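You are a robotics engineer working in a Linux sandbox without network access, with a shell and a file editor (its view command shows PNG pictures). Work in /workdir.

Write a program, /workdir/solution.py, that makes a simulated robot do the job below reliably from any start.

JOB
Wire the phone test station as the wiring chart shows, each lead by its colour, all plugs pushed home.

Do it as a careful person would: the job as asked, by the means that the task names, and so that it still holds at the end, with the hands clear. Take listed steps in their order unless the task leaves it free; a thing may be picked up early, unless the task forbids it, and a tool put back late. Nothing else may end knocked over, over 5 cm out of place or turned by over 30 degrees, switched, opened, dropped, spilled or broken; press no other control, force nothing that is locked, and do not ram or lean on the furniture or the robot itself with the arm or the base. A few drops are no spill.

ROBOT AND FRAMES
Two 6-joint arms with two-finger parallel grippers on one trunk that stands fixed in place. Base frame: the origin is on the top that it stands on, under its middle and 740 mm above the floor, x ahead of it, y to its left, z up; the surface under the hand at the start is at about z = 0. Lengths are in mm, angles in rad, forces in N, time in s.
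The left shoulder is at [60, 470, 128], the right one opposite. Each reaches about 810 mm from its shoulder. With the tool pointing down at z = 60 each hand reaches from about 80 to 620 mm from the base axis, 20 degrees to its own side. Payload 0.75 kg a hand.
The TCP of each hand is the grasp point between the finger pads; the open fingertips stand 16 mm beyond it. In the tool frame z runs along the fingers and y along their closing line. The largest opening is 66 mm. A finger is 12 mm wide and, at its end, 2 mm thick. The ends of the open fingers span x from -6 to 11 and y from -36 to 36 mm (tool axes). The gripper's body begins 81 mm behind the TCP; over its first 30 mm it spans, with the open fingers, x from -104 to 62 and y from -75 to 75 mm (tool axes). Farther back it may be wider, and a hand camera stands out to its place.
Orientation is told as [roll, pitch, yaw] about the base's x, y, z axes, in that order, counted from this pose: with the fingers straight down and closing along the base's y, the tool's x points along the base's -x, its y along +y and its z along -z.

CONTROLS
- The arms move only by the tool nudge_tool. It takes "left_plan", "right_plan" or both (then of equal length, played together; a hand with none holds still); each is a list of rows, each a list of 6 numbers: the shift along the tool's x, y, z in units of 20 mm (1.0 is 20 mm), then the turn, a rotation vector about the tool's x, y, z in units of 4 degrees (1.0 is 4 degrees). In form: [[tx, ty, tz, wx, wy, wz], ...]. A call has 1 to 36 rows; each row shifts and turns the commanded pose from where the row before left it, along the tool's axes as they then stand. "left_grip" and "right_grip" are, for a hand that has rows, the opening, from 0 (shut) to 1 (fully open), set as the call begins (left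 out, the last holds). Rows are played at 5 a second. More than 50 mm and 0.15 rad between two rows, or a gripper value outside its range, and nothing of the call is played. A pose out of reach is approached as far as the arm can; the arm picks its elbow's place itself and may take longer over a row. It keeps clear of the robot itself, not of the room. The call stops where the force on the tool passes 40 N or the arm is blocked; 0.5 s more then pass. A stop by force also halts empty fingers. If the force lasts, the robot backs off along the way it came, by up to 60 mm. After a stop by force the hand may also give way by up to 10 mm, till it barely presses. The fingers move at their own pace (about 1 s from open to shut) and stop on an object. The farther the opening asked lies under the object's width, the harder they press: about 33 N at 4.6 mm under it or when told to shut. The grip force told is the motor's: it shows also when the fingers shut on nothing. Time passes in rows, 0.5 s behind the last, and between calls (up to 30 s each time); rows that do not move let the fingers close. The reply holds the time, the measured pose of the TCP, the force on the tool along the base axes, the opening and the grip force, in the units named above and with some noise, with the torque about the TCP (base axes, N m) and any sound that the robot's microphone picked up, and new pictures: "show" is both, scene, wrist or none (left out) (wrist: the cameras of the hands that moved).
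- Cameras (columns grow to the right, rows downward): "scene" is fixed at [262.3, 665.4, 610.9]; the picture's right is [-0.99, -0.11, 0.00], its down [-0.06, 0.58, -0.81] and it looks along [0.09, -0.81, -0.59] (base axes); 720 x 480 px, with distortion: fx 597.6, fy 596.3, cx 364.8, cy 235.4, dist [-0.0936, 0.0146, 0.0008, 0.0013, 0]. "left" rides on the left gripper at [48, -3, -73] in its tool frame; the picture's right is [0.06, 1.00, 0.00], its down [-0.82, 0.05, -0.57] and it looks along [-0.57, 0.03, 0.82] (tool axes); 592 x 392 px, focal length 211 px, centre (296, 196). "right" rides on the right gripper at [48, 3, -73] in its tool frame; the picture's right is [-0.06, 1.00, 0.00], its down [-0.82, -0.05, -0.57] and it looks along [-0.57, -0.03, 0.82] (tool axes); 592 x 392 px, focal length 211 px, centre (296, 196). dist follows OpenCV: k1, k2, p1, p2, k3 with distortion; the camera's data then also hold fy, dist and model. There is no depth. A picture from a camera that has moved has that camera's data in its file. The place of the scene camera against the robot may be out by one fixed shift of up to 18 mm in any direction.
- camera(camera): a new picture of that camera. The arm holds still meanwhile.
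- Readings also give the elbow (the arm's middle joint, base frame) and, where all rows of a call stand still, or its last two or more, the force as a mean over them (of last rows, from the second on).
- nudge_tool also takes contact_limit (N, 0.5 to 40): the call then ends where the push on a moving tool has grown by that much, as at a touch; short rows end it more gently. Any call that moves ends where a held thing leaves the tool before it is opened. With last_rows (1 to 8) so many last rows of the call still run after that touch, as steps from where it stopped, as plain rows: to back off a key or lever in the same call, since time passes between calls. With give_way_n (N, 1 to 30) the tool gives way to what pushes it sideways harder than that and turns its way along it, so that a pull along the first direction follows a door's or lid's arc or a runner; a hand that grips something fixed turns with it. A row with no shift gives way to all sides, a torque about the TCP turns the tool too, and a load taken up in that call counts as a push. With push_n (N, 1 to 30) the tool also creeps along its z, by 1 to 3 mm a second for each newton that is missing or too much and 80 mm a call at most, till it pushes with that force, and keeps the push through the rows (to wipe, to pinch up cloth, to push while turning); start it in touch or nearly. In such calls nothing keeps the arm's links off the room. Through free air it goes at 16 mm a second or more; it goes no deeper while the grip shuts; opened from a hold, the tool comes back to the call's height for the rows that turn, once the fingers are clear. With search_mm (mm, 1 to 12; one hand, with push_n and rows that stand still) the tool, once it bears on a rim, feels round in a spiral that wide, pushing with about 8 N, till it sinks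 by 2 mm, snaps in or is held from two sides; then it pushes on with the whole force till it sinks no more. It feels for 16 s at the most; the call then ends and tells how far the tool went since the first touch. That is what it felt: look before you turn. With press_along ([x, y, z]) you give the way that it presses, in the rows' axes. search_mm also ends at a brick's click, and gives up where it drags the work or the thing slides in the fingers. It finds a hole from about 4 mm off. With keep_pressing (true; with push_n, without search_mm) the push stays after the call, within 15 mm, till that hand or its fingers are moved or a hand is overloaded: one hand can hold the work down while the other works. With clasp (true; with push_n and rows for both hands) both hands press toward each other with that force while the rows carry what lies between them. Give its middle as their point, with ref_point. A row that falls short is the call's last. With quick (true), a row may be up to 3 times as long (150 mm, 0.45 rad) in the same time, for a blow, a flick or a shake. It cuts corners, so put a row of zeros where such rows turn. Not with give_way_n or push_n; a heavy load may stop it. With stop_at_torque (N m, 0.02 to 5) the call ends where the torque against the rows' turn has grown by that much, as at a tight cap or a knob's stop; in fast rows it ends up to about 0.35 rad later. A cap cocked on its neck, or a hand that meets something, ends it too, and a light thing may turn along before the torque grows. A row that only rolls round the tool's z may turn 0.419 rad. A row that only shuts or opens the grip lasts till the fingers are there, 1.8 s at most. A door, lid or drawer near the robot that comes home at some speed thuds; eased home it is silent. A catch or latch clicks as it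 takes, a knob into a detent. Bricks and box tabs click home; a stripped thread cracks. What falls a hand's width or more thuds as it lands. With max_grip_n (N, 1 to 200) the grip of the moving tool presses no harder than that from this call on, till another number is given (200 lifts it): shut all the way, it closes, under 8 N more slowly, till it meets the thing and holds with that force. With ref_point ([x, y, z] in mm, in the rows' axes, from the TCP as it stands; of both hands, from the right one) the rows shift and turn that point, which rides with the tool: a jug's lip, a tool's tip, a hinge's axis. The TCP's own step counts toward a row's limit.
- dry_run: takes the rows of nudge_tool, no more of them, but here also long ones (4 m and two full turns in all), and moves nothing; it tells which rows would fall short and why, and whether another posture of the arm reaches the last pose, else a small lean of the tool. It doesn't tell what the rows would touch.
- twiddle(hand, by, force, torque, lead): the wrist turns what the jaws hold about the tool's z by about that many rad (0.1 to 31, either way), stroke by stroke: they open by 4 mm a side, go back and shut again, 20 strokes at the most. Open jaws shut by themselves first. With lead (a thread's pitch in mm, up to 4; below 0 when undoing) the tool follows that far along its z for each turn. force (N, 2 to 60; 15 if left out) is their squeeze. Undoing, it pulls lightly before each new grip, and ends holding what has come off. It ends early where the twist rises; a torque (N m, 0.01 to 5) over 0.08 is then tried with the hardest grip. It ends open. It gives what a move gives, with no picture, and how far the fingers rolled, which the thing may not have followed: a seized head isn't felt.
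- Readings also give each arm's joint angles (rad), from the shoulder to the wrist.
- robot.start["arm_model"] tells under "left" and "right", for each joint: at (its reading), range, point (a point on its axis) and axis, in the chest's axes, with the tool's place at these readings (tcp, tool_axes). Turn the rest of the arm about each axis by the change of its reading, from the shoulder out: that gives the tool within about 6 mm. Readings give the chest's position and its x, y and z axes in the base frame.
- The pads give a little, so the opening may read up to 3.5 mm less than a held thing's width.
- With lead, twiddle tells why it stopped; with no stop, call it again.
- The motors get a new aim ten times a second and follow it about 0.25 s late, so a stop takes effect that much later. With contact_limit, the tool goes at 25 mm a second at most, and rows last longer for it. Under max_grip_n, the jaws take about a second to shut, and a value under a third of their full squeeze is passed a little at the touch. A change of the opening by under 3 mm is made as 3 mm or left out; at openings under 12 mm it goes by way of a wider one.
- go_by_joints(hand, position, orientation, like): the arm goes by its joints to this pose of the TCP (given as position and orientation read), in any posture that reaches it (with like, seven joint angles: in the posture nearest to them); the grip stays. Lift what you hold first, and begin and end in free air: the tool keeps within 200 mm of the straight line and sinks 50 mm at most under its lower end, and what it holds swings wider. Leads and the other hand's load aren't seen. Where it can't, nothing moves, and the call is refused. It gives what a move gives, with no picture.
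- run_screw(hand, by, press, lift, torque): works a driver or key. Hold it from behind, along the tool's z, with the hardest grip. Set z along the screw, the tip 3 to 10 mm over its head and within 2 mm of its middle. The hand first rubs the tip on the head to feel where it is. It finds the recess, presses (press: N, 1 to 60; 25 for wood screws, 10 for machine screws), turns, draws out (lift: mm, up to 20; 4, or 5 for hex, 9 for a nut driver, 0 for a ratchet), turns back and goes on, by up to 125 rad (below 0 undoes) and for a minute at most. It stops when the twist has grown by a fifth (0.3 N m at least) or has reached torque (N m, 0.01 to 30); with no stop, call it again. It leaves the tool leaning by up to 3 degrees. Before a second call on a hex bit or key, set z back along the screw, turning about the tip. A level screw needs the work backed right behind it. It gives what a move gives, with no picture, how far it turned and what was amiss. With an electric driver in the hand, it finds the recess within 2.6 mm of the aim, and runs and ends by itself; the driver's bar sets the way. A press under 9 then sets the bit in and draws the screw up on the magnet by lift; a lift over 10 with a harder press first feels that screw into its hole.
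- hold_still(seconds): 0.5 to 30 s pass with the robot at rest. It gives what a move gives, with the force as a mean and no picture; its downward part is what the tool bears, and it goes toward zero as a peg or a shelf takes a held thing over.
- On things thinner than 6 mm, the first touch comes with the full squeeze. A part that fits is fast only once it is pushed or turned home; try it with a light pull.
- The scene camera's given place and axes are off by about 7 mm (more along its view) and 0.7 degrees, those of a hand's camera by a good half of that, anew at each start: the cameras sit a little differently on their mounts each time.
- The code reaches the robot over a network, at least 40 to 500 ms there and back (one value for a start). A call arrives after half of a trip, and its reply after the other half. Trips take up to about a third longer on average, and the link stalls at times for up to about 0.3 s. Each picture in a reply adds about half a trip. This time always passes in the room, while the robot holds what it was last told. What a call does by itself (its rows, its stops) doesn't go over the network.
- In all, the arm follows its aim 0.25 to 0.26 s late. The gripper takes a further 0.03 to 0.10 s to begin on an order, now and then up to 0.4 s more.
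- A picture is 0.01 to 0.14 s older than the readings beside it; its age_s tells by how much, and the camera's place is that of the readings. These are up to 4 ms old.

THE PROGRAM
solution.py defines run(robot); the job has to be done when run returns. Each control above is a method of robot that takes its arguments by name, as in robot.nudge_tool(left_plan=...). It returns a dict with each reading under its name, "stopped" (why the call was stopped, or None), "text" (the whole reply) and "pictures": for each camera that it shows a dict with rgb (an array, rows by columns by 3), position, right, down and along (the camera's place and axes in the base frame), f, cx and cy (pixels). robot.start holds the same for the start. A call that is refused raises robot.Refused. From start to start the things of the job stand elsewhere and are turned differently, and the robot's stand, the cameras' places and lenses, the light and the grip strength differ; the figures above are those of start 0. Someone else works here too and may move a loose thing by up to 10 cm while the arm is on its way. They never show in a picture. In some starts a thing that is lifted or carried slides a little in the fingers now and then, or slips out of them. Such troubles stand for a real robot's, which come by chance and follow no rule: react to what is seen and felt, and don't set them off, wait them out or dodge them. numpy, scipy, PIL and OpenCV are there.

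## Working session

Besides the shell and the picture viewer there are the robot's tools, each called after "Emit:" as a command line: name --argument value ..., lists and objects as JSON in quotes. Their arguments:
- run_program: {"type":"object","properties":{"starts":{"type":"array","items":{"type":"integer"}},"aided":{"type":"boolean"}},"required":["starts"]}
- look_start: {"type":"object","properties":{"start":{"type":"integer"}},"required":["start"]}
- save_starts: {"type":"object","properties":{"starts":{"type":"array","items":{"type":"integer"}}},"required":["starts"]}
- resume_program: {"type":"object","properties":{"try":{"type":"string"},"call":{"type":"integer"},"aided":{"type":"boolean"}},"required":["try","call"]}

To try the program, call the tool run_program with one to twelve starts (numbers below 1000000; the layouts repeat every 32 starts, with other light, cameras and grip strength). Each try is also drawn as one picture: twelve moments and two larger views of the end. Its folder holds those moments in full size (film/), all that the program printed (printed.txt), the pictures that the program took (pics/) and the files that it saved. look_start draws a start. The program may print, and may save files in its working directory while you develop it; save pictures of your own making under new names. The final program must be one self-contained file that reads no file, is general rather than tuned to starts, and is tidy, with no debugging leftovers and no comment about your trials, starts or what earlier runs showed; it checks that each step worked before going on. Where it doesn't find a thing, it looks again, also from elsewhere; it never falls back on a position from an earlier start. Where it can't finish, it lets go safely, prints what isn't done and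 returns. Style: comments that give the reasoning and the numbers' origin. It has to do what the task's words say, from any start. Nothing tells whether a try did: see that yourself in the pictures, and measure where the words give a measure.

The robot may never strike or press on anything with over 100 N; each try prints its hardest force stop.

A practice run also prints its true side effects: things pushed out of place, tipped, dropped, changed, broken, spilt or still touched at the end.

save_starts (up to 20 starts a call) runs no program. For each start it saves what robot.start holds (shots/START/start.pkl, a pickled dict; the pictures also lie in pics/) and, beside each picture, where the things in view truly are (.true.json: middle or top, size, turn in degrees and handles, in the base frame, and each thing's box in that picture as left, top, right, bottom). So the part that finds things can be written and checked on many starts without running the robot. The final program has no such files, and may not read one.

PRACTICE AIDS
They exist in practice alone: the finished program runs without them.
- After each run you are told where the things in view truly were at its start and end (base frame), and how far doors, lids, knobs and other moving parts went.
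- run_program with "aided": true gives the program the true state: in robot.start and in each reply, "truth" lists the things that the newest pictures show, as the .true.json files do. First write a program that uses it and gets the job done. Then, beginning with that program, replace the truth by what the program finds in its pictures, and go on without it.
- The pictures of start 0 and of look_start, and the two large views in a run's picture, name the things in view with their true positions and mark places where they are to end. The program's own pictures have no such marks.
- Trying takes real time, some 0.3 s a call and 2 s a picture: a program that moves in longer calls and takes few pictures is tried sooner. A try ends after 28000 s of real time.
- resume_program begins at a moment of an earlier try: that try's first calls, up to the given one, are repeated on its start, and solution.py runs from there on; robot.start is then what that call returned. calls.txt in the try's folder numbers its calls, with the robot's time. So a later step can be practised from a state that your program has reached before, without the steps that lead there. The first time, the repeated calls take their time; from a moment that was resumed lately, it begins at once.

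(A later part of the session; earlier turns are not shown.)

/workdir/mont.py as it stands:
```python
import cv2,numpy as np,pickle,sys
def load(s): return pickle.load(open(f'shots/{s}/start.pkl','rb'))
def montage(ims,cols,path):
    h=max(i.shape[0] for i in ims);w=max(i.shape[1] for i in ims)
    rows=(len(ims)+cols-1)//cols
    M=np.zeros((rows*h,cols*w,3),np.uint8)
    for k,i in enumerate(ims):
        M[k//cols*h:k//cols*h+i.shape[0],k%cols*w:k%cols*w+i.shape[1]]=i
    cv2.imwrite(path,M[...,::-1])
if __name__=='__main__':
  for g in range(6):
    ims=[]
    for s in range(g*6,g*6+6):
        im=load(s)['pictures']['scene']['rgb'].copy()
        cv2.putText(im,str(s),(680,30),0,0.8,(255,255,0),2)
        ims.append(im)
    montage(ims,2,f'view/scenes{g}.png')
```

View /workdir/view/scenes3.png

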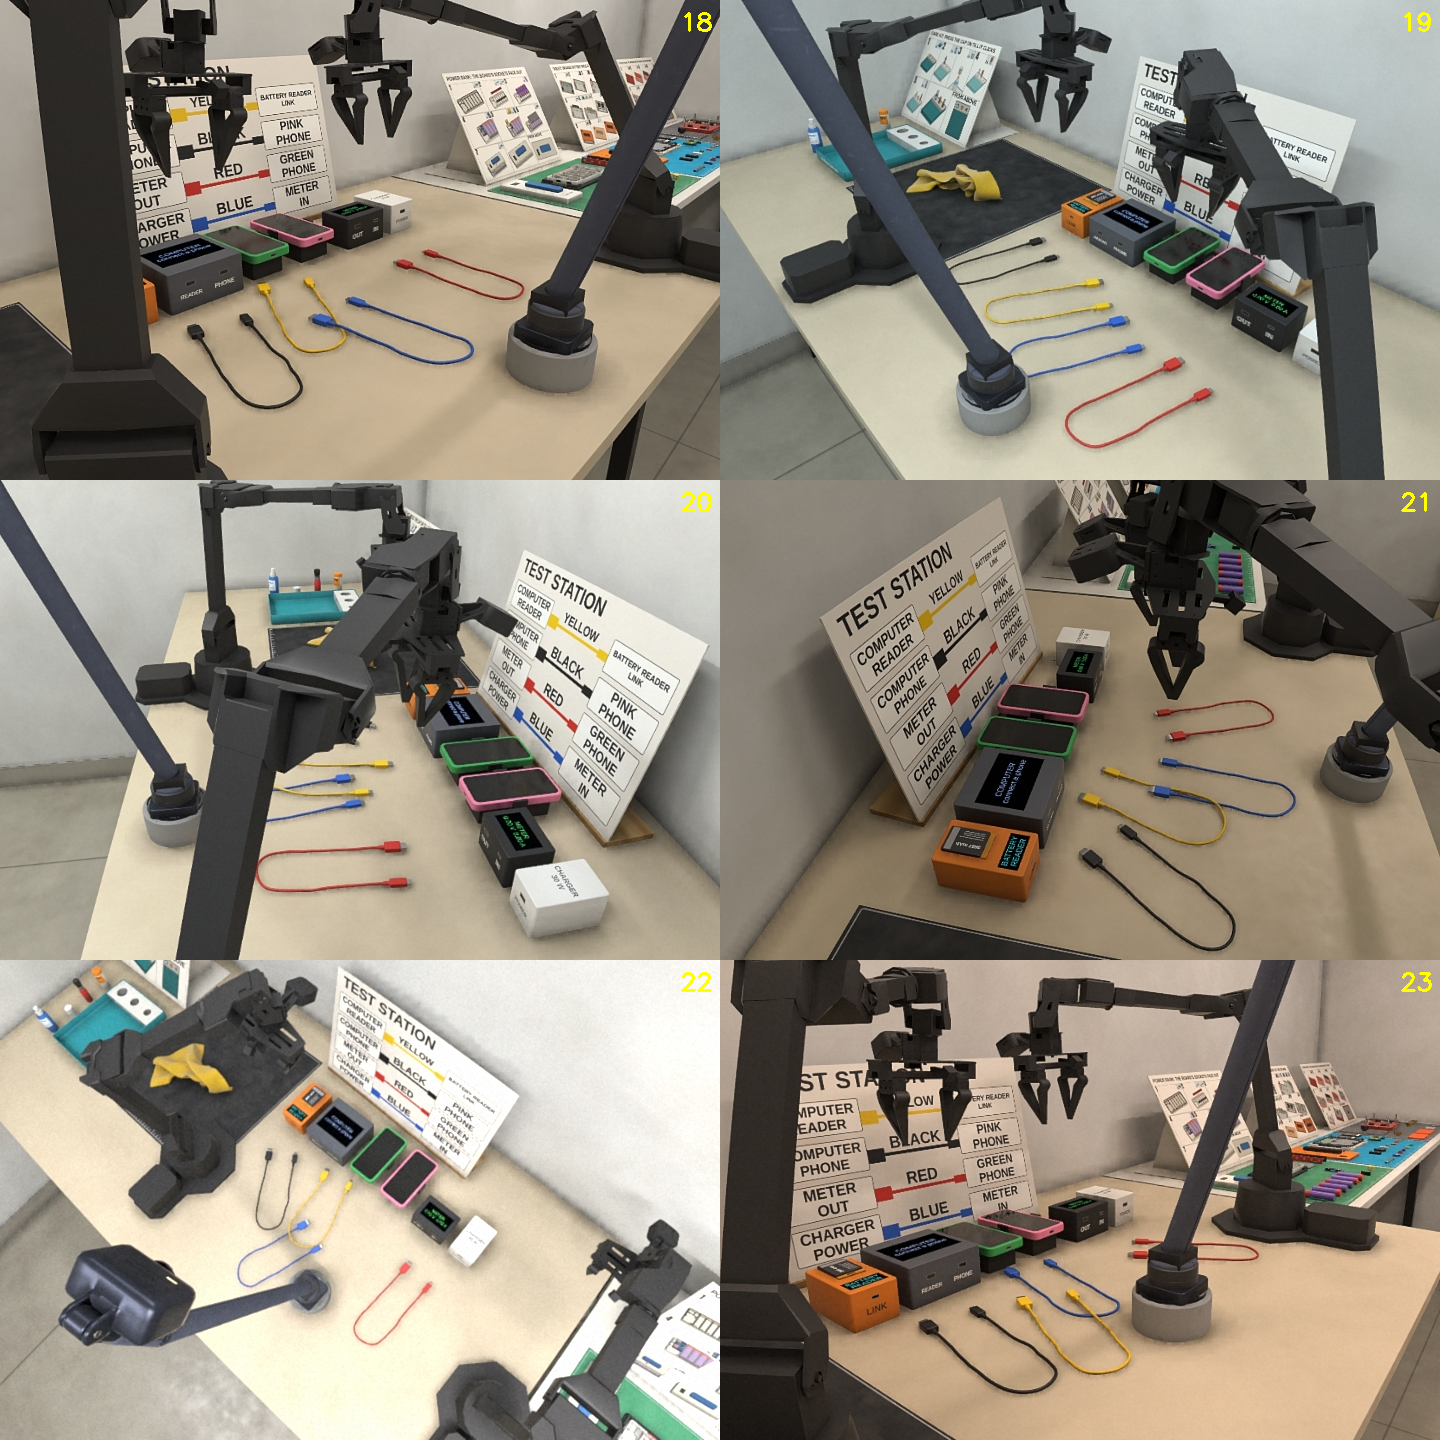

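View /workdir/view/scenes4.png

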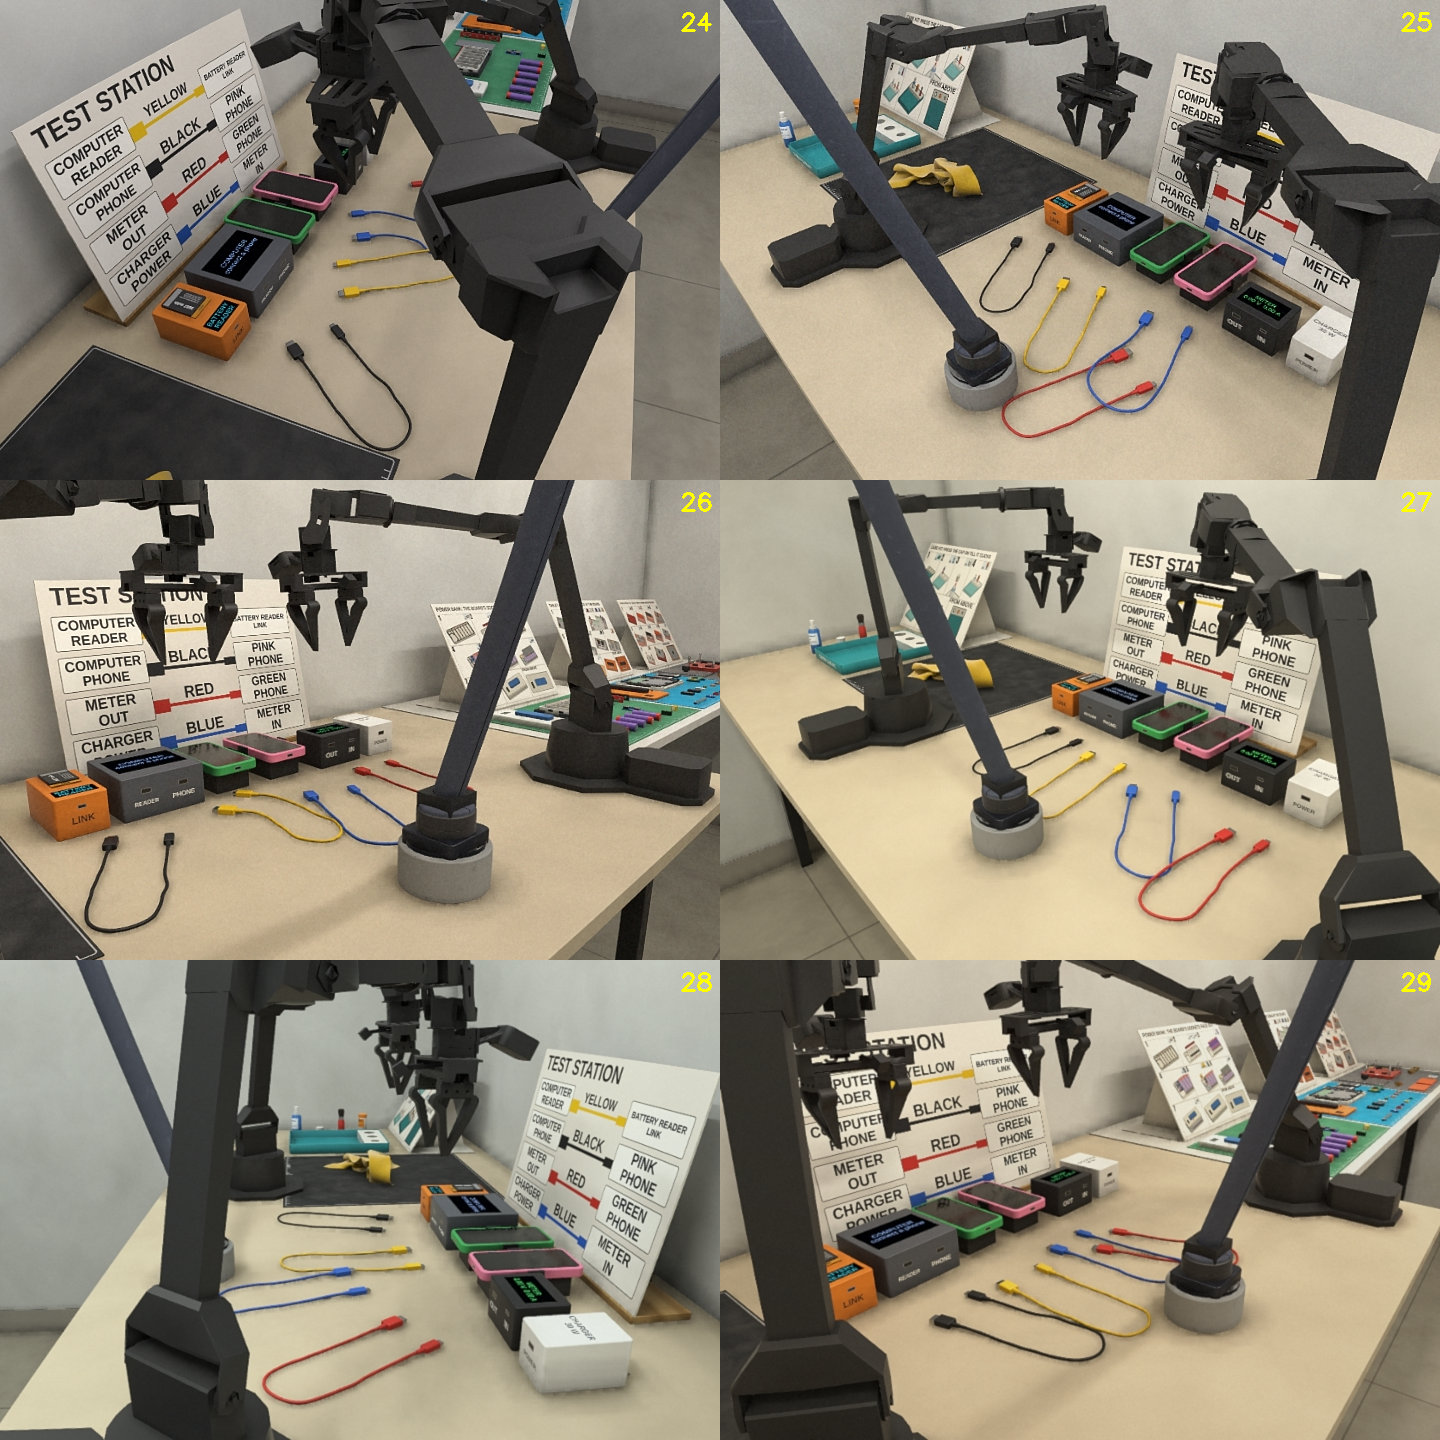

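```bash
cd /workdir; cat > xlib.py <<'E'
import numpy as np, pickle, time, os
from scipy.spatial.transform import Rotation as Rot
R0=np.diag([-1.,1,-1])
def rpy(r,p,y): return Rot.from_euler('xyz',[r,p,y]).as_matrix()@R0
class X:
    def __init__(s,robot):
        s.r=robot; s.last=robot.start; s.log=[('start',{},robot.start)]
    def pose(s,h):
        return np.array(s.last[h+'_position'],float), rpy(*s.last[h+'_orientation'])
    def call(s,name,**k):
        t=time.time()
        o=getattr(s.r,name)(**k)
        if 'left_position' in o: s.last=o
        s.log.append((name,k,o)); s.dt=time.time()-t
        return o
    def rows(s,h,p,R,step=25,astep=0.1):
        p0,Rc=s.pose(h)
        w=Rot.from_matrix(Rc.T@R).as_rotvec(); d=np.array(p)-p0
        n=int(max(1,np.ceil(np.linalg.norm(d)/step),np.ceil(np.linalg.norm(w)/astep)))
        out=[]
        for i in range(n):
            out.append(list(Rc.T@d/n/20)+list(np.degrees(w/n)/4))
            Rc=Rc@Rot.from_rotvec(w/n).as_matrix()
        return [[float(v) for v in r] for r in out]
    def go(s,h,p,R,step=25,**k):
        if 'grip' in k: k[h+'_grip']=k.pop('grip')
        o=s.call('nudge_tool',**{h+'_plan':s.rows(h,p,R,step)},**k)
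        s.rep(h,'go %s'%np.round(p,1)); return o
    def rel(s,h,d,n=1,**k):
        p0,Rc=s.pose(h)
        if 'grip' in k: k[h+'_grip']=k.pop('grip')
        o=s.call('nudge_tool',**{h+'_plan':[[float(v) for v in Rc.T@np.array(d)/n/20]+[0,0,0]]*n},**k)
        s.rep(h,'rel %s'%np.round(d,1)); return o
    def rep(s,h,m):
        o=s.last
        print(len(s.log)-1,'t%.1f'%o['t'],h,m,'->',o[h+'_position'],np.round(np.degrees(o[h+'_orientation']),1),'F',o[h+'_contact_force'],'w',o[h+'_gripper_width'],o[h+'_grip_force'],o['stopped'] or '','(%.1fs)'%s.dt)
    def save(s): pickle.dump(s.log,open('log.pkl','wb'))
E
cat > solution.py <<'E'
import sys,os
sys.path.insert(0,'/workdir')
from xlib import *
def run(robot):
    print(os.getcwd(), [a for a in dir(robot) if not a.startswith('_')])
    x=X(robot)
    try:
        R=rpy(0,0,0)
        x.go('right',[250,-300,200],R)
        x.go('left',[330,190,120],R,show='wrist')
        x.go('left',[400,190,70],R,show='wrist')
        print(x.last['text']); print(x.last.keys())
        x.go('left',[440,190,45],R,show='both')
        x.go('left',[440,95,45],R,show='wrist')
        x.go('left',[440,0,45],R,show='wrist')
        x.go('left',[400,-60,60],R,show='wrist')
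        x.go('left',[335,67,60],R,show='wrist')
        x.go('left',[335,67,30],R,show='wrist')
        x.go('left',[300,67,80],rpy(0,-0.5,0),show='wrist')
        x.go('left',[300,200,150],R)
        x.go('right',[400,-130,70],R,show='wrist')
        x.go('right',[420,-130,45],R,show='wrist')
        x.go('right',[400,-230,45],R,show='wrist')
        x.go('right',[390,-310,45],R,show='both')
        print(x.last['truth'])
    finally: x.save()
E
```

```text
(no output)
```

Emit:
run_program --starts '[0]' --aided true

```text
start 0: the program ran to its end; ended at 27 s after 15 calls; force stops 1, the hardest at 40 N; side effects: none; picture: runs/004_start0/film.png
truly, at the start (base frame, mm): yellow test lead middle [218.0, 50.0, 2.0]; wide yellow plug middle [338.0, 67.0, 5.0], turned -99.0 degrees; narrow yellow plug middle [327.0, -2.0, 4.0], turned -99.0 degrees; black test lead middle [280.0, 153.0, 2.0]; wide black plug middle [391.0, 204.0, 5.0], turned -82.0 degrees; narrow black plug middle [399.0, 134.0, 4.0], turned -82.0 degrees; red test lead middle [145.0, -144.0, 3.0]; wide red plug middle [260.0, -106.0, 5.0], turned -88.0 degrees; narrow red plug middle [261.0, -176.0, 5.0], turned -88.0 degrees; blue test lead middle [291.0, -171.0, 2.0]; wide blue plug middle [375.0, -82.0, 5.0], turned -60.0 degrees; narrow blue plug middle [408.0, -144.0, 4.0], turned -60.0 degrees; wiring chart middle [644.0, -98.0, 162.0], turned -98.0 degrees
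truly, at the end (base frame, mm): yellow test lead middle [218.0, 50.0, 2.0]; wide yellow plug middle [338.0, 67.0, 5.0], turned -99.0 degrees; narrow yellow plug middle [327.0, -2.0, 4.0], turned -99.0 degrees; black test lead middle [280.0, 153.0, 2.0]; wide black plug middle [391.0, 204.0, 5.0], turned -82.0 degrees; narrow black plug middle [399.0, 134.0, 4.0], turned -82.0 degrees; red test lead middle [145.0, -144.0, 3.0]; wide red plug middle [260.0, -106.0, 5.0], turned -88.0 degrees; narrow red plug middle [261.0, -176.0, 5.0], turned -88.0 degrees; blue test lead middle [291.0, -171.0, 2.0]; wide blue plug middle [375.0, -82.0, 5.0], turned -60.0 degrees; narrow blue plug middle [408.0, -144.0, 4.0], turned -60.0 degrees; wiring chart middle [644.0, -98.0, 162.0], turned -98.0 degrees
00 200 150] -> [299.5, 198.8, 152.3] [-0.3 -0.6  0.3] F [1.5, -1.5, -0.5] w 66.1 0.0  (1.1s)
12 t22.2 right go [ 400 -130   70] -> [400.0, -133.1, 69.5] [-0.5  0.5 -0.2] F [-2.1, -2.6, -0.9] w 66.1 0.1  (1.8s)
13 t23.5 right go [ 420 -130   45] -> [416.2, -126.3, 44.8] [-0.1  0.2  0.3] F [-2.5, -2.1, -0.3] w 66.1 0.0  (0.9s)
14 t25.4 right go [ 400 -230   45] -> [403.8, -227.1, 39.0] [ 0.1  0.2 -0.1] F [2.0, 1.0, -0.4] w 66.1 0.0  (1.2s)
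15 t27.0 right go [ 390 -310   45] -> [389.3, -311.3, 46.2] [ 0.4  0.2 -0.1] F [2.1, 0.7, -0.2] w 66.1 0.1  (1.5s)
[{'name': 'yellow test lead', 'centre': [218.0, 50.0, 2.0], 'corners': [[144.0, 36.0, 2.0], [308.0, 1.0, 4.0], [318.0, 70.0, 5.0], [147.0, 84.0, 2.0]], 'top_z': 5.0}, {'name': 'wide yellow plug', 'centre': [338.0, 67.0, 5.0], 'size': [17.0, 9.0, 43.0], 'yaw': -99.0, 'tilt': 90, 'foot_top_z': [0.0, 9.0]}, {'name': 'narrow yellow plug', 'centre': [327.0, -2.0, 4.0], 'size': [12.0, 8.0, 40.0], 'yaw': -99.0, 'tilt': 90, 'foot_top_z': [0.0, 8.0]}, {'name': 'black test lead', 'centre': [280.0, 153.0, 2.0], 'corners': [[204.0, 164.0, 2.0], [214.0, 118.0, 2.0], [380.0, 131.0, 4.0], [370.0, 201.0, 5.0]], 'top_z': 5.0}, {'name': 'wide black plug', 'centre': [391.0, 204.0, 5.0], 'size': [17.0, 9.0, 43.0], 'yaw': -82.0, 'tilt': 90, 'foot_top_z': [0.0, 9.0]}, {'name': 'narrow black plug', 'centre': [399.0, 134.0, 4.0], 'size': [12.0, 8.0, 40.0], 'yaw': -82.0, 'tilt': 90, 'foot_top_z': [0.0, 8.0]}, {'name': 'red test lead', 'centre': [145.0, -144.0, 3.0], 'corners': [[76.0, -117.0, 2.0], [78.0, -174.0, 2.0], [242.0, -176.0, 5.0], [240.0, -106.0, 5.0]], 'top_z': 6.0}, {'name': 'wide red plug', 'centre': [260.0, -106.0, 5.0], 'size': [17.0, 9.0, 43.0], 'yaw': -88.0, 'tilt': 90, 'foot_top_z': [0.0, 9.0]}, {'name': 'narrow red plug', 'centre': [261.0, -176.0, 5.0], 'size': [12.0, 8.0, 40.0], 'yaw': -88.0, 'tilt': 88, 'foot_top_z': [0.0, 9.0]}, {'name': 'blue test lead', 'centre': [291.0, -171.0, 2.0], 'corners': [[221.0, -181.0, 2.0], [246.0, -231.0, 2.0], [392.0, -153.0, 4.0], [357.0, -93.0, 5.0]], 'top_z': 5.0}, {'name': 'wide blue plug', 'centre': [375.0, -82.0, 5.0], 'size': [17.0, 9.0, 43.0], 'yaw': -60.0, 'tilt': 90, 'foot_top_z': [0.0, 9.0]}, {'name': 'narrow blue plug',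 'centre': [408.0, -144.0, 4.0], 'size': [12.0, 8.0, 40.0], 'yaw': -60.0, 'tilt': 90, 'foot_top_z': [0.0, 8.0]}, {'name': 'wiring chart', 'centre': [644.0, -98.0, 162.0], 'size': [500.0, 90.0, 324.0], 'yaw': -98.0, 'tilt': 0, 'foot_top_z': [0.0, 324.0]}]
```

```bash
cd /workdir; ls runs/004_start0 runs/004_start0/pics; cat runs/004_start0/printed.txt | cut -c1-260 | head -50; cat runs/004_start0/calls.txt | cut -c1-200 | head -5
```

```text
runs/004_start0:
calls.txt
film
film.png
log.pkl
pics
printed.txt
solution.py

runs/004_start0/pics:
000_left.json
000_left.png
000_right.json
000_right.png
000_scene.json
000_scene.png
002_left.json
002_left.png
003_left.json
003_left.png
005_left.json
005_left.png
005_scene.json
005_scene.png
006_left.json
006_left.png
007_left.json
007_left.png
008_left.json
008_left.png
009_left.json
009_left.png
011_left.json
011_left.png
012_left.json
012_left.png
015_right.json
015_right.png
016_right.json
016_right.png
017_right.json
017_right.png
019_right.json
019_right.png
019_scene.json
019_scene.png
/workdir/runs/004_start0 ['Refused', 'start']
1 t2.3 right go [ 250 -300  200] -> [249.2, -298.6, 201.3] [ 0.4 -0.2 -0.1] F [1.0, 1.3, 0.9] w 66.1 0.0  (1.1s)
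2 t4.2 left go [330 190 120] -> [330.3, 186.3, 118.1] [0.  0.4 0.2] F [1.0, -2.0, 1.0] w 66.1 0.1  (1.2s)
3 t5.9 left go [400 190  70] -> [397.9, 192.1, 74.0] [-0.5 -0.2  0.2] F [-2.0, 1.0, -0.9] w 66.1 0.0  (1.1s)
t: 5.9
left_position: [397.9, 192.1, 74.0]
left_orientation: [-0.009, -0.003, 0.004]
left_contact_force: [-2.0, 1.0, -0.9]
left_moment: [0.02, 0.06, -0.01]
left_gripper_width: 66.1
left_grip_force: 0.0
left_joint angles: [0.686, 0.351, 0.0, 1.616, 0.007, 1.168, 0.686]
left_elbow: [182.8, 369.0, 389.1]
right_position: [248.7, -299.2, 200.4]
right_orientation: [0.005, -0.003, -0.002]
right_contact_force: [0.1, 1.3, 0.6]
right_moment: [-0.06, 0.02, 0.0]
right_gripper_width: 66.1
right_grip_force: 0.1
right_joint angles: [0.735, -0.344, 0.0, 2.016, 0.003, 1.464, 0.735]
right_elbow: [27.1, -500.2, 431.0]
left joints allow a turn about the tool's z of: [3.665, -2.269]
chest position: [-0.0, 0.2, 128.0]
chest axes: [[1.0, 0.0, 0.0], [0.0, 1.0, 0.0], [0.0, 0.0, 1.0]]
dict_keys(['stopped', 'text', 't', 'left_position', 'left_orientation', 'left_contact_force', 'left_moment', 'left_gripper_width', 'left_grip_force', 'left_joint angles', 'left_elbow', 'right_position', 'right_orientation', 'right_contact_force', 'right_moment
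4 t7.4 left go [440 190  45] -> [432.4, 187.8, 49.0] [ 0.   0.7 -1.8] F [-16.7, 10.6, 12.4] w 64.6 0.1  (1.5s)
5 t9.2 left go [440  95  45] -> [432.0, 96.0, 43.7] [1.8 2.  1.6] F [-28.6, 20.3, 14.2] w 66.1 0.1  (1.3s)
6 t10.3 left go [440   0  45] -> [429.8, 91.0, 37.3] [2.5 2.7 1.9] F [1.9, -3.1, -0.6] w 66.1 0.0 stopped in row 2 (left hand): the force on the tool passed its limit at 40 N (the readings are from after the stop); the commanded pose is now the measured one (0
7 t12.2 left go [400 -60  60] -> [412.9, -1.2, 61.0] [0.4 0.4 0.5] F [-1.5, 0.6, -0.5] w 66.1 0.1  (1.3s)
8 t14.1 left go [335  67  60] -> [337.0, 68.1, 51.8] [0.7 0.1 0.3] F [2.1, -2.8, 0.0] w 66.1 0.0  (1.3s)
9 t15.2 left go [335  67  30] -> [336.1, 66.5, 40.7] [-0.7 -0.6  0.3] F [0.4, -1.1, 0.1] w 66.1 0.1  (0.9s)
10 t17.0 left go [300  67  80] -> [298.2, 67.0, 70.4] [  0.5 -28.   -0.3] F [1.2, -2.6, -0.7] w 66.1 0.1  (1.2s)
11 t19.3 left go [300 200 150] -> [299.5, 198.8, 152.3] [-0.3 -0.6  0.3] F [1.5, -1.5, -0.5] w 66.1 0.0  (1.1s)
12 t22.2 right go [ 400 -130   70] -> [400.0, -133.1, 69.5] [-0.5  0.5 -0.2] F [-2.1, -2.6, -0.9] w 66.1 0.1  (1.8s)
13 t23.5 right go [ 420 -130   45] -> [416.2, -126.3, 44.8] [-0.1  0.2  0.3] F [-2.5, -2.1, -0.3] w 66.1 0.0  (0.9s)
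14 t25.4 right go [ 400 -230   45] -> [403.8, -227.1, 39.0] [ 0.1  0.2 -0.1] F [2.0, 1.0, -0.4] w 66.1 0.0  (1.2s)
15 t27.0 right go [ 390 -310   45] -> [389.3, -311.3, 46.2] [ 0.4  0.2 -0.1] F [2.1, 0.7, -0.2] w 66.1 0.1  (1.5s)
[{'name': 'yellow test lead', 'centre': [218.0, 50.0, 2.0], 'corners': [[144.0, 36.0, 2.0], [308.0, 1.0, 4.0], [318.0, 70.0, 5.0], [147.0, 84.0, 2.0]], 'top_z': 5.0}, {'name': 'wide yellow plug', 'centre': [338.0, 67.0, 5.0], 'size': [17.0, 9.0, 43.0], 'yaw': 
1 2.3 s nudge_tool
2 4.2 s nudge_tool
3 5.9 s nudge_tool
4 7.4 s nudge_tool
5 9.2 s nudge_tool
```

View /workdir/runs/004_start0/film.png

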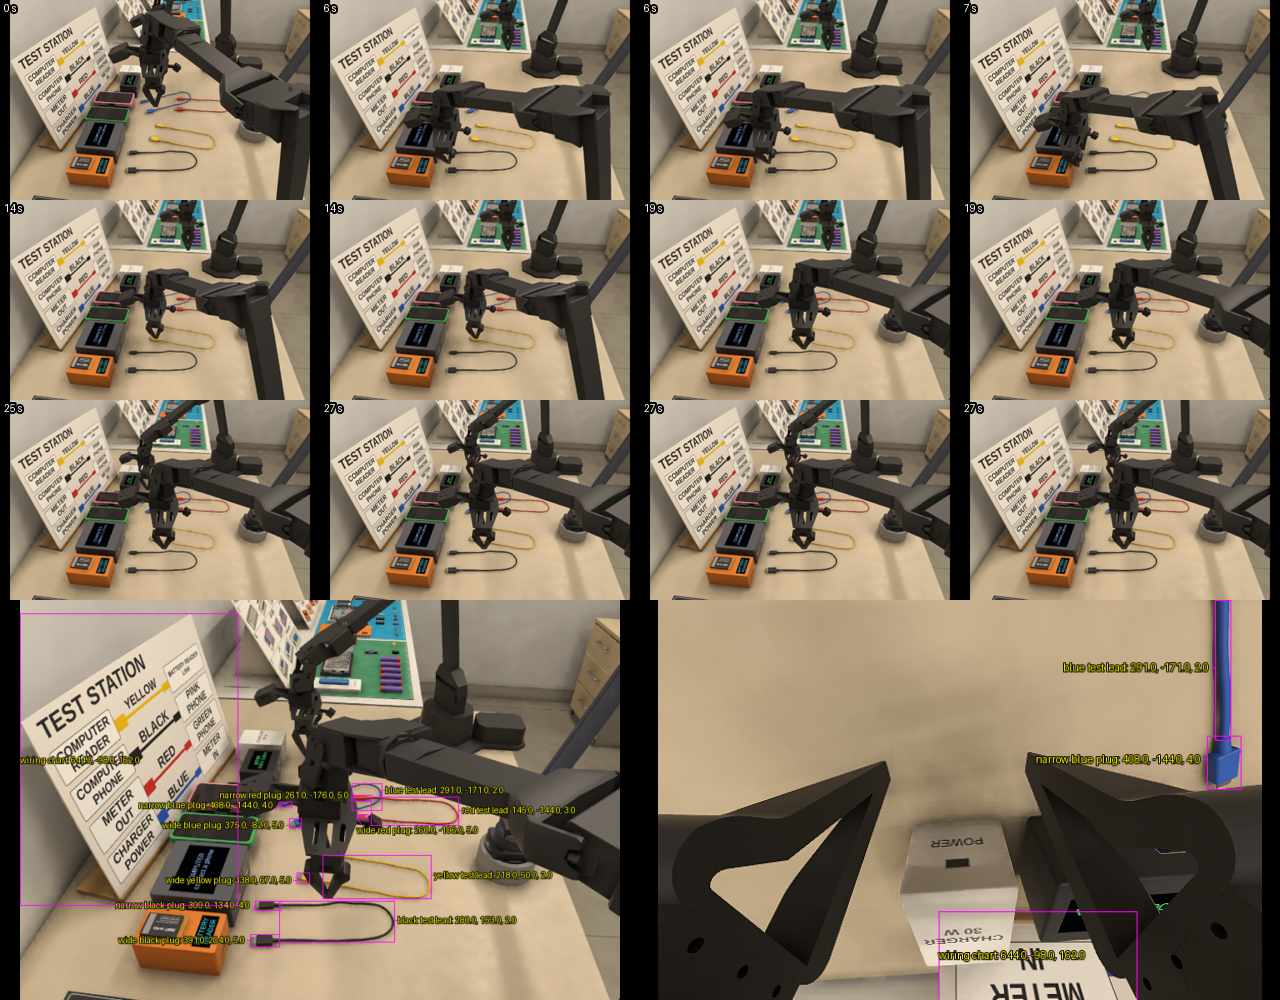

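```bash
cd /workdir; cat > vw.py <<'E'
import cv2,numpy as np,pickle,sys
from mont import montage
def pics(run):
    L=pickle.load(open(f'runs/{run}/log.pkl','rb'))
    return L
def crop(im,cx,cy,w,h,z):
    im=cv2.getRectSubPix(im,(w,h),(cx,cy))
    return cv2.resize(im,None,fx=z,fy=z,interpolation=cv2.INTER_CUBIC)
def lab(im,t):
    im=np.ascontiguousarray(im); cv2.putText(im,str(t),(4,18),0,0.6,(255,255,0),2); return im
E
python3 -c "
from vw import *
L=pics('004_start0')
ims=[]
for i in [3,7,9,10,13,14]:
    p=L[i][2]['pictures']; p=p.get('left',p.get('right'))
    ims.append(lab(cv2.resize(p['rgb'][::-1,::-1],None,fx=1.3,fy=1.3,interpolation=cv2.INTER_CUBIC),i))
montage(ims,2,'view/a.png')
"
```

```text
(no output)
```

View /workdir/view/a.png

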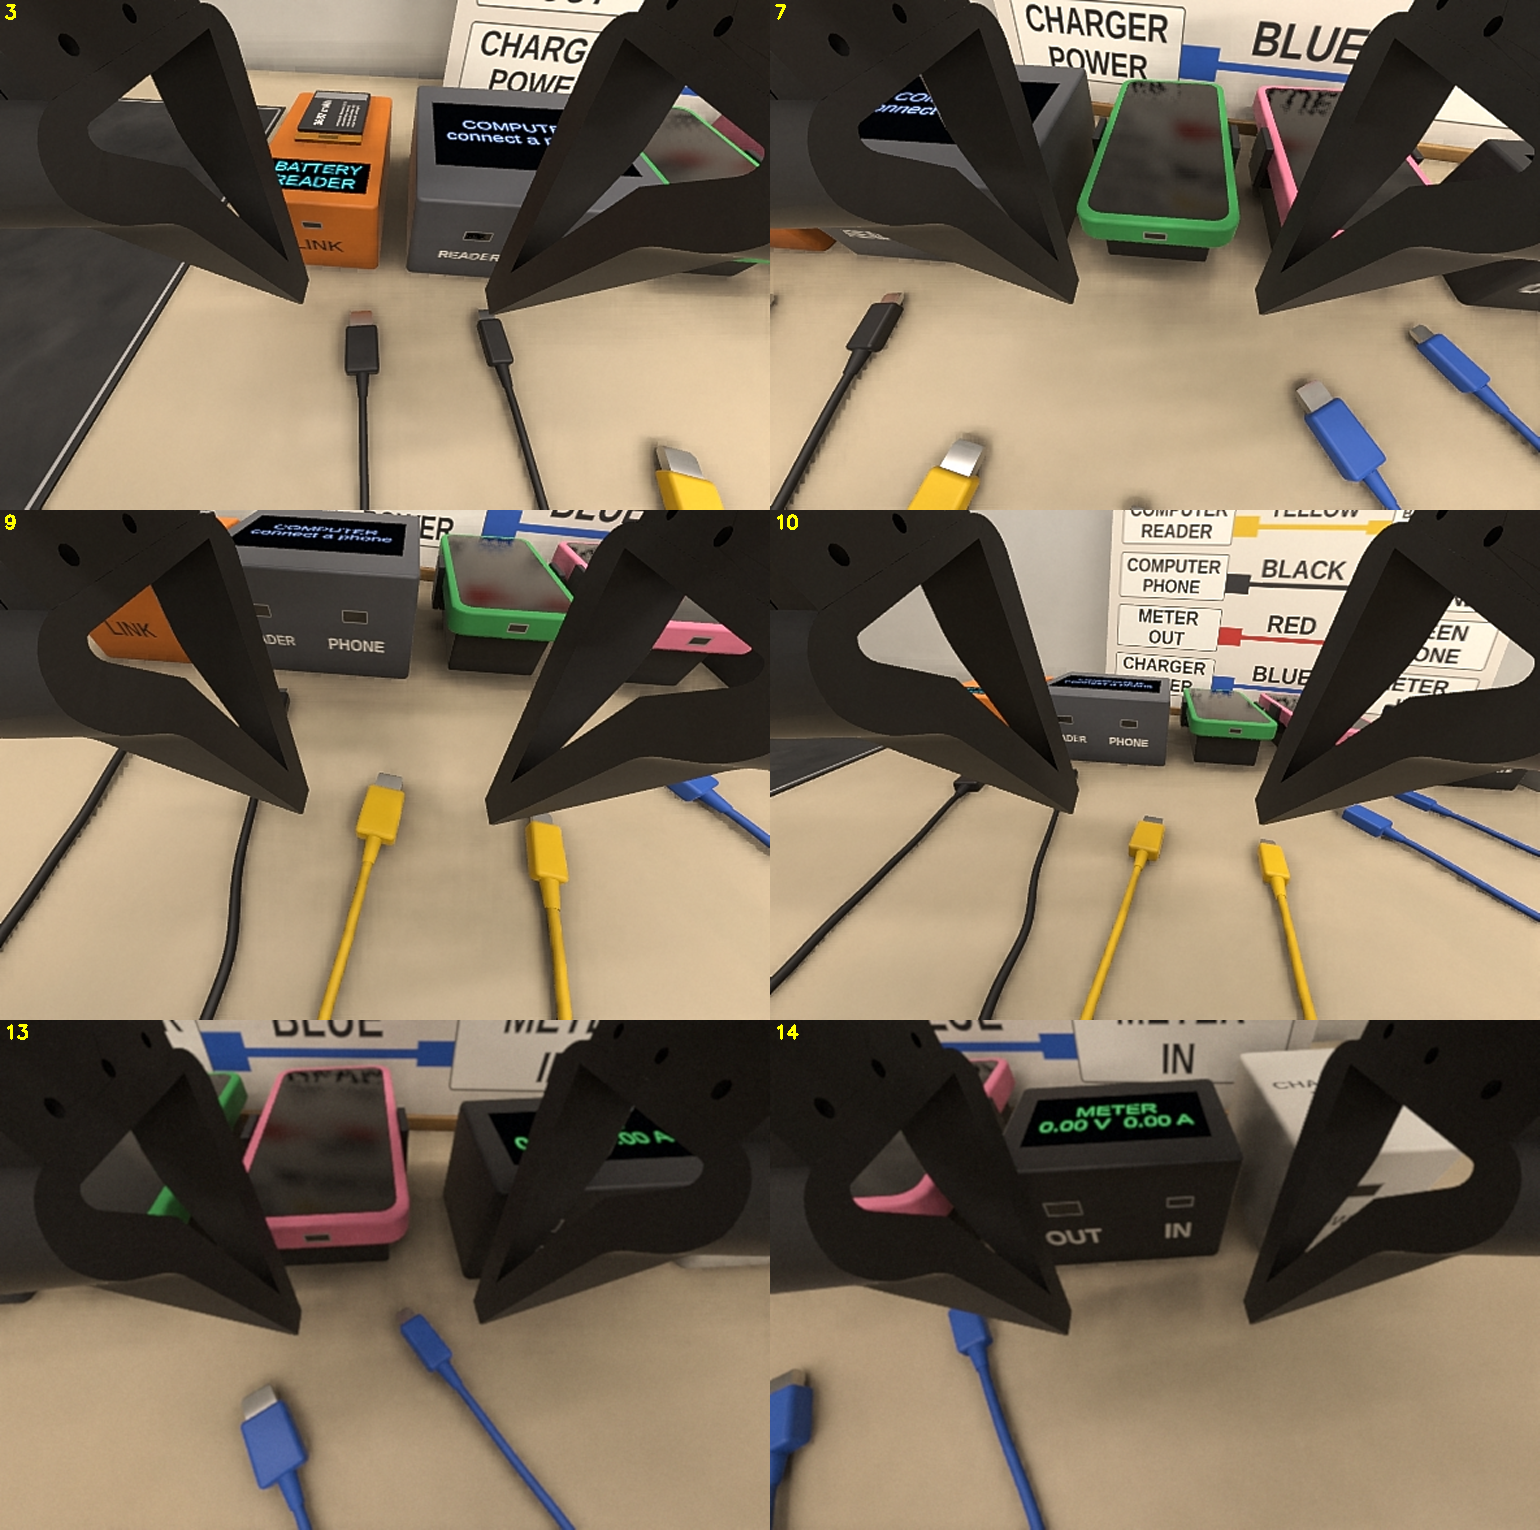

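```bash
cd /workdir; cat >> vw.py <<'E'
def camR(p): return np.stack([p['right'],p['down'],p['along']],1)
def proj(p,X):
    Y=(np.asarray(X,float)-p['position'])@camR(p)
    return np.stack([p['cx']+p['f']*Y[...,0]/Y[...,2],p['cy']+p['f']*Y[...,1]/Y[...,2]],-1)
def back(p,u,v,z):
    d=camR(p)@np.array([(u-p['cx'])/p['f'],(v-p['cy'])/p['f'],1])
    return p['position']+d*(z-p['position'][2])/d[2]
E
python3 -c "
from vw import *
L=pics('004_start0')
T=L[-1][2]['truth']
ims=[]
for i in [0,2,3,8,9,12]:
    p=L[i][2]['pictures']; p=p.get('left',p.get('right'))
    Z=1.3
    im=cv2.resize(p['rgb'],None,fx=Z,fy=Z,interpolation=cv2.INTER_CUBIC)
    for t in T:
        if 'plug' in t['name']:
            a=np.radians(t['yaw']+90); w,h,l=t['size']
            ex=np.array([np.cos(a),np.sin(a),0]);ey=np.array([-ex[1],ex[0],0])
            C=np.array([np.array(t['centre'])+ex*l/2*sx+ey*w/2*sy+[0,0,h/2] for sx,sy in [(1,1),(1,-1),(-1,-1),(-1,1)]])
            if (((C-p['position'])@p['along'])>10).all(): cv2.polylines(im,[np.int32(proj(p,C)*Z)],True,(255,0,255))
    ims.append(lab(im[::-1,::-1][150:],i))
montage(ims,2,'view/a.png')
p=L[3][2]['pictures']['left']
def b(i,u,v,z):
    p=L[i][2]['pictures']; p=p.get('left',p.get('right'))
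    return back(p,592-u/1.3,392-v/1.3,z).round(0)
print(b(3,378,268,0),b(3,408,270,0),b(9,410,675-510,0),b(14,1045-770,1262-1020,0),b(14,1218-770,1255-1020,0))
for s in range(0,32,3):
  d=pickle.load(open(f'shots/{s}/start.pkl','rb'))
  from xlib import rpy
  for h in ['left','right']:
    p=d['pictures'][h];R=rpy(*d[h+'_orientation']);print(s,h,p['f'],p['cx'],p['cy'],p['rgb'].shape,'dist' in p,(R.T@(p['position']-d[h+'_position'])).round(1),(R.T@camR(p)).T.round(3).tolist())
"
```

```text
[443. 199.   0.] [443. 180.   0.] [445.  57.   0.] [ 446. -172.    0.] [ 445. -262.    0.]
0 left 210.8 296.0 196.0 (392, 592, 3) False [ 48.   -2.4 -73.7] [[0.06, 0.998, 0.0], [-0.817, 0.049, -0.575], [-0.574, 0.034, 0.818]]
0 right 210.8 296.0 196.0 (392, 592, 3) False [ 47.9   3.8 -72.5] [[-0.061, 0.998, 0.001], [-0.816, -0.05, -0.575], [-0.574, -0.036, 0.818]]
3 left 210.8 296.0 196.0 (392, 592, 3) False [ 47.   -3.7 -74.3] [[0.059, 0.998, 0.002], [-0.817, 0.05, -0.574], [-0.573, 0.032, 0.819]]
3 right 210.8 296.0 196.0 (392, 592, 3) False [ 47.5   2.3 -72.5] [[-0.059, 0.998, 0.003], [-0.817, -0.047, -0.575], [-0.573, -0.036, 0.819]]
6 left 210.8 296.0 196.0 (392, 592, 3) False [ 48.3  -3.2 -73.9] [[0.06, 0.998, -0.0], [-0.817, 0.049, -0.575], [-0.574, 0.035, 0.818]]
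6 right 210.8 296.0 196.0 (392, 592, 3) False [ 48.4   2.9 -72.8] [[-0.06, 0.998, -0.001], [-0.816, -0.05, -0.575], [-0.574, -0.034, 0.818]]
9 left 210.8 296.0 196.0 (392, 592, 3) False [ 48.2  -2.  -74.3] [[0.06, 0.998, -0.0], [-0.816, 0.049, -0.576], [-0.575, 0.035, 0.817]]
9 right 210.8 296.0 196.0 (392, 592, 3) False [ 47.4   3.8 -72.6] [[-0.059, 0.998, 0.001], [-0.817, -0.047, -0.575], [-0.574, -0.034, 0.818]]
12 left 210.8 296.0 196.0 (392, 592, 3) False [ 47.3  -2.9 -73.9] [[0.06, 0.998, 0.002], [-0.816, 0.05, -0.576], [-0.575, 0.033, 0.817]]
12 right 210.8 296.0 196.0 (392, 592, 3) False [ 47.2   2.9 -72.8] [[-0.06, 0.998, 0.003], [-0.816, -0.048, -0.576], [-0.575, -0.037, 0.818]]
15 left 210.8 296.0 196.0 (392, 592, 3) False [ 48.3  -2.9 -73.7] [[0.059, 0.998, -0.002], [-0.817, 0.047, -0.575], [-0.573, 0.035, 0.819]]
15 right 210.8 296.0 196.0 (392, 592, 3) False [ 48.2   3.1 -72.7] [[-0.06, 0.998, -0.0], [-0.817, -0.05, -0.574], [-0.573, -0.034, 0.818]]
18 left 210.8 296.0 196.0 (392, 592, 3) False [ 47.7  -2.6 -74. ] [[0.059, 0.998, -0.002], [-0.818, 0.047, -0.573], [-0.572, 0.036, 0.819]]
18 right 210.8 296.0 196.0 (392, 592, 3) False [ 47.1   3.3 -72.8] [[-0.061, 0.998, -0.0], [-0.818, -0.05, -0.573], [-0.572, -0.034, 0.819]]
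21 left 210.8 296.0 196.0 (392, 592, 3) False [ 48.6  -2.5 -73.9] [[0.059, 0.998, 0.001], [-0.816, 0.049, -0.576], [-0.575, 0.033, 0.817]]
21 right 210.8 296.0 196.0 (392, 592, 3) False [ 48.2   3.3 -72.6] [[-0.06, 0.998, 0.001], [-0.817, -0.049, -0.575], [-0.574, -0.035, 0.818]]
24 left 210.8 296.0 196.0 (392, 592, 3) False [ 47.5  -3.7 -74.2] [[0.06, 0.998, -0.0], [-0.817, 0.049, -0.574], [-0.573, 0.034, 0.819]]
24 right 210.8 296.0 196.0 (392, 592, 3) False [ 47.4   2.1 -72.9] [[-0.06, 0.998, -0.001], [-0.817, -0.05, -0.574], [-0.573, -0.034, 0.819]]
27 left 210.8 296.0 196.0 (392, 592, 3) False [ 47.6  -2.1 -74. ] [[0.061, 0.998, -0.0], [-0.816, 0.05, -0.575], [-0.574, 0.035, 0.818]]
27 right 210.8 296.0 196.0 (392, 592, 3) False [ 47.4   3.6 -72.8] [[-0.06, 0.998, -0.001], [-0.817, -0.049, -0.575], [-0.574, -0.034, 0.818]]
30 left 210.8 296.0 196.0 (392, 592, 3) False [ 46.9  -3.2 -74. ] [[0.06, 0.998, -0.0], [-0.816, 0.048, -0.576], [-0.575, 0.035, 0.817]]
30 right 210.8 296.0 196.0 (392, 592, 3) False [ 46.9   2.3 -72.6] [[-0.061, 0.998, 0.001], [-0.816, -0.049, -0.576], [-0.575, -0.035, 0.817]]
```

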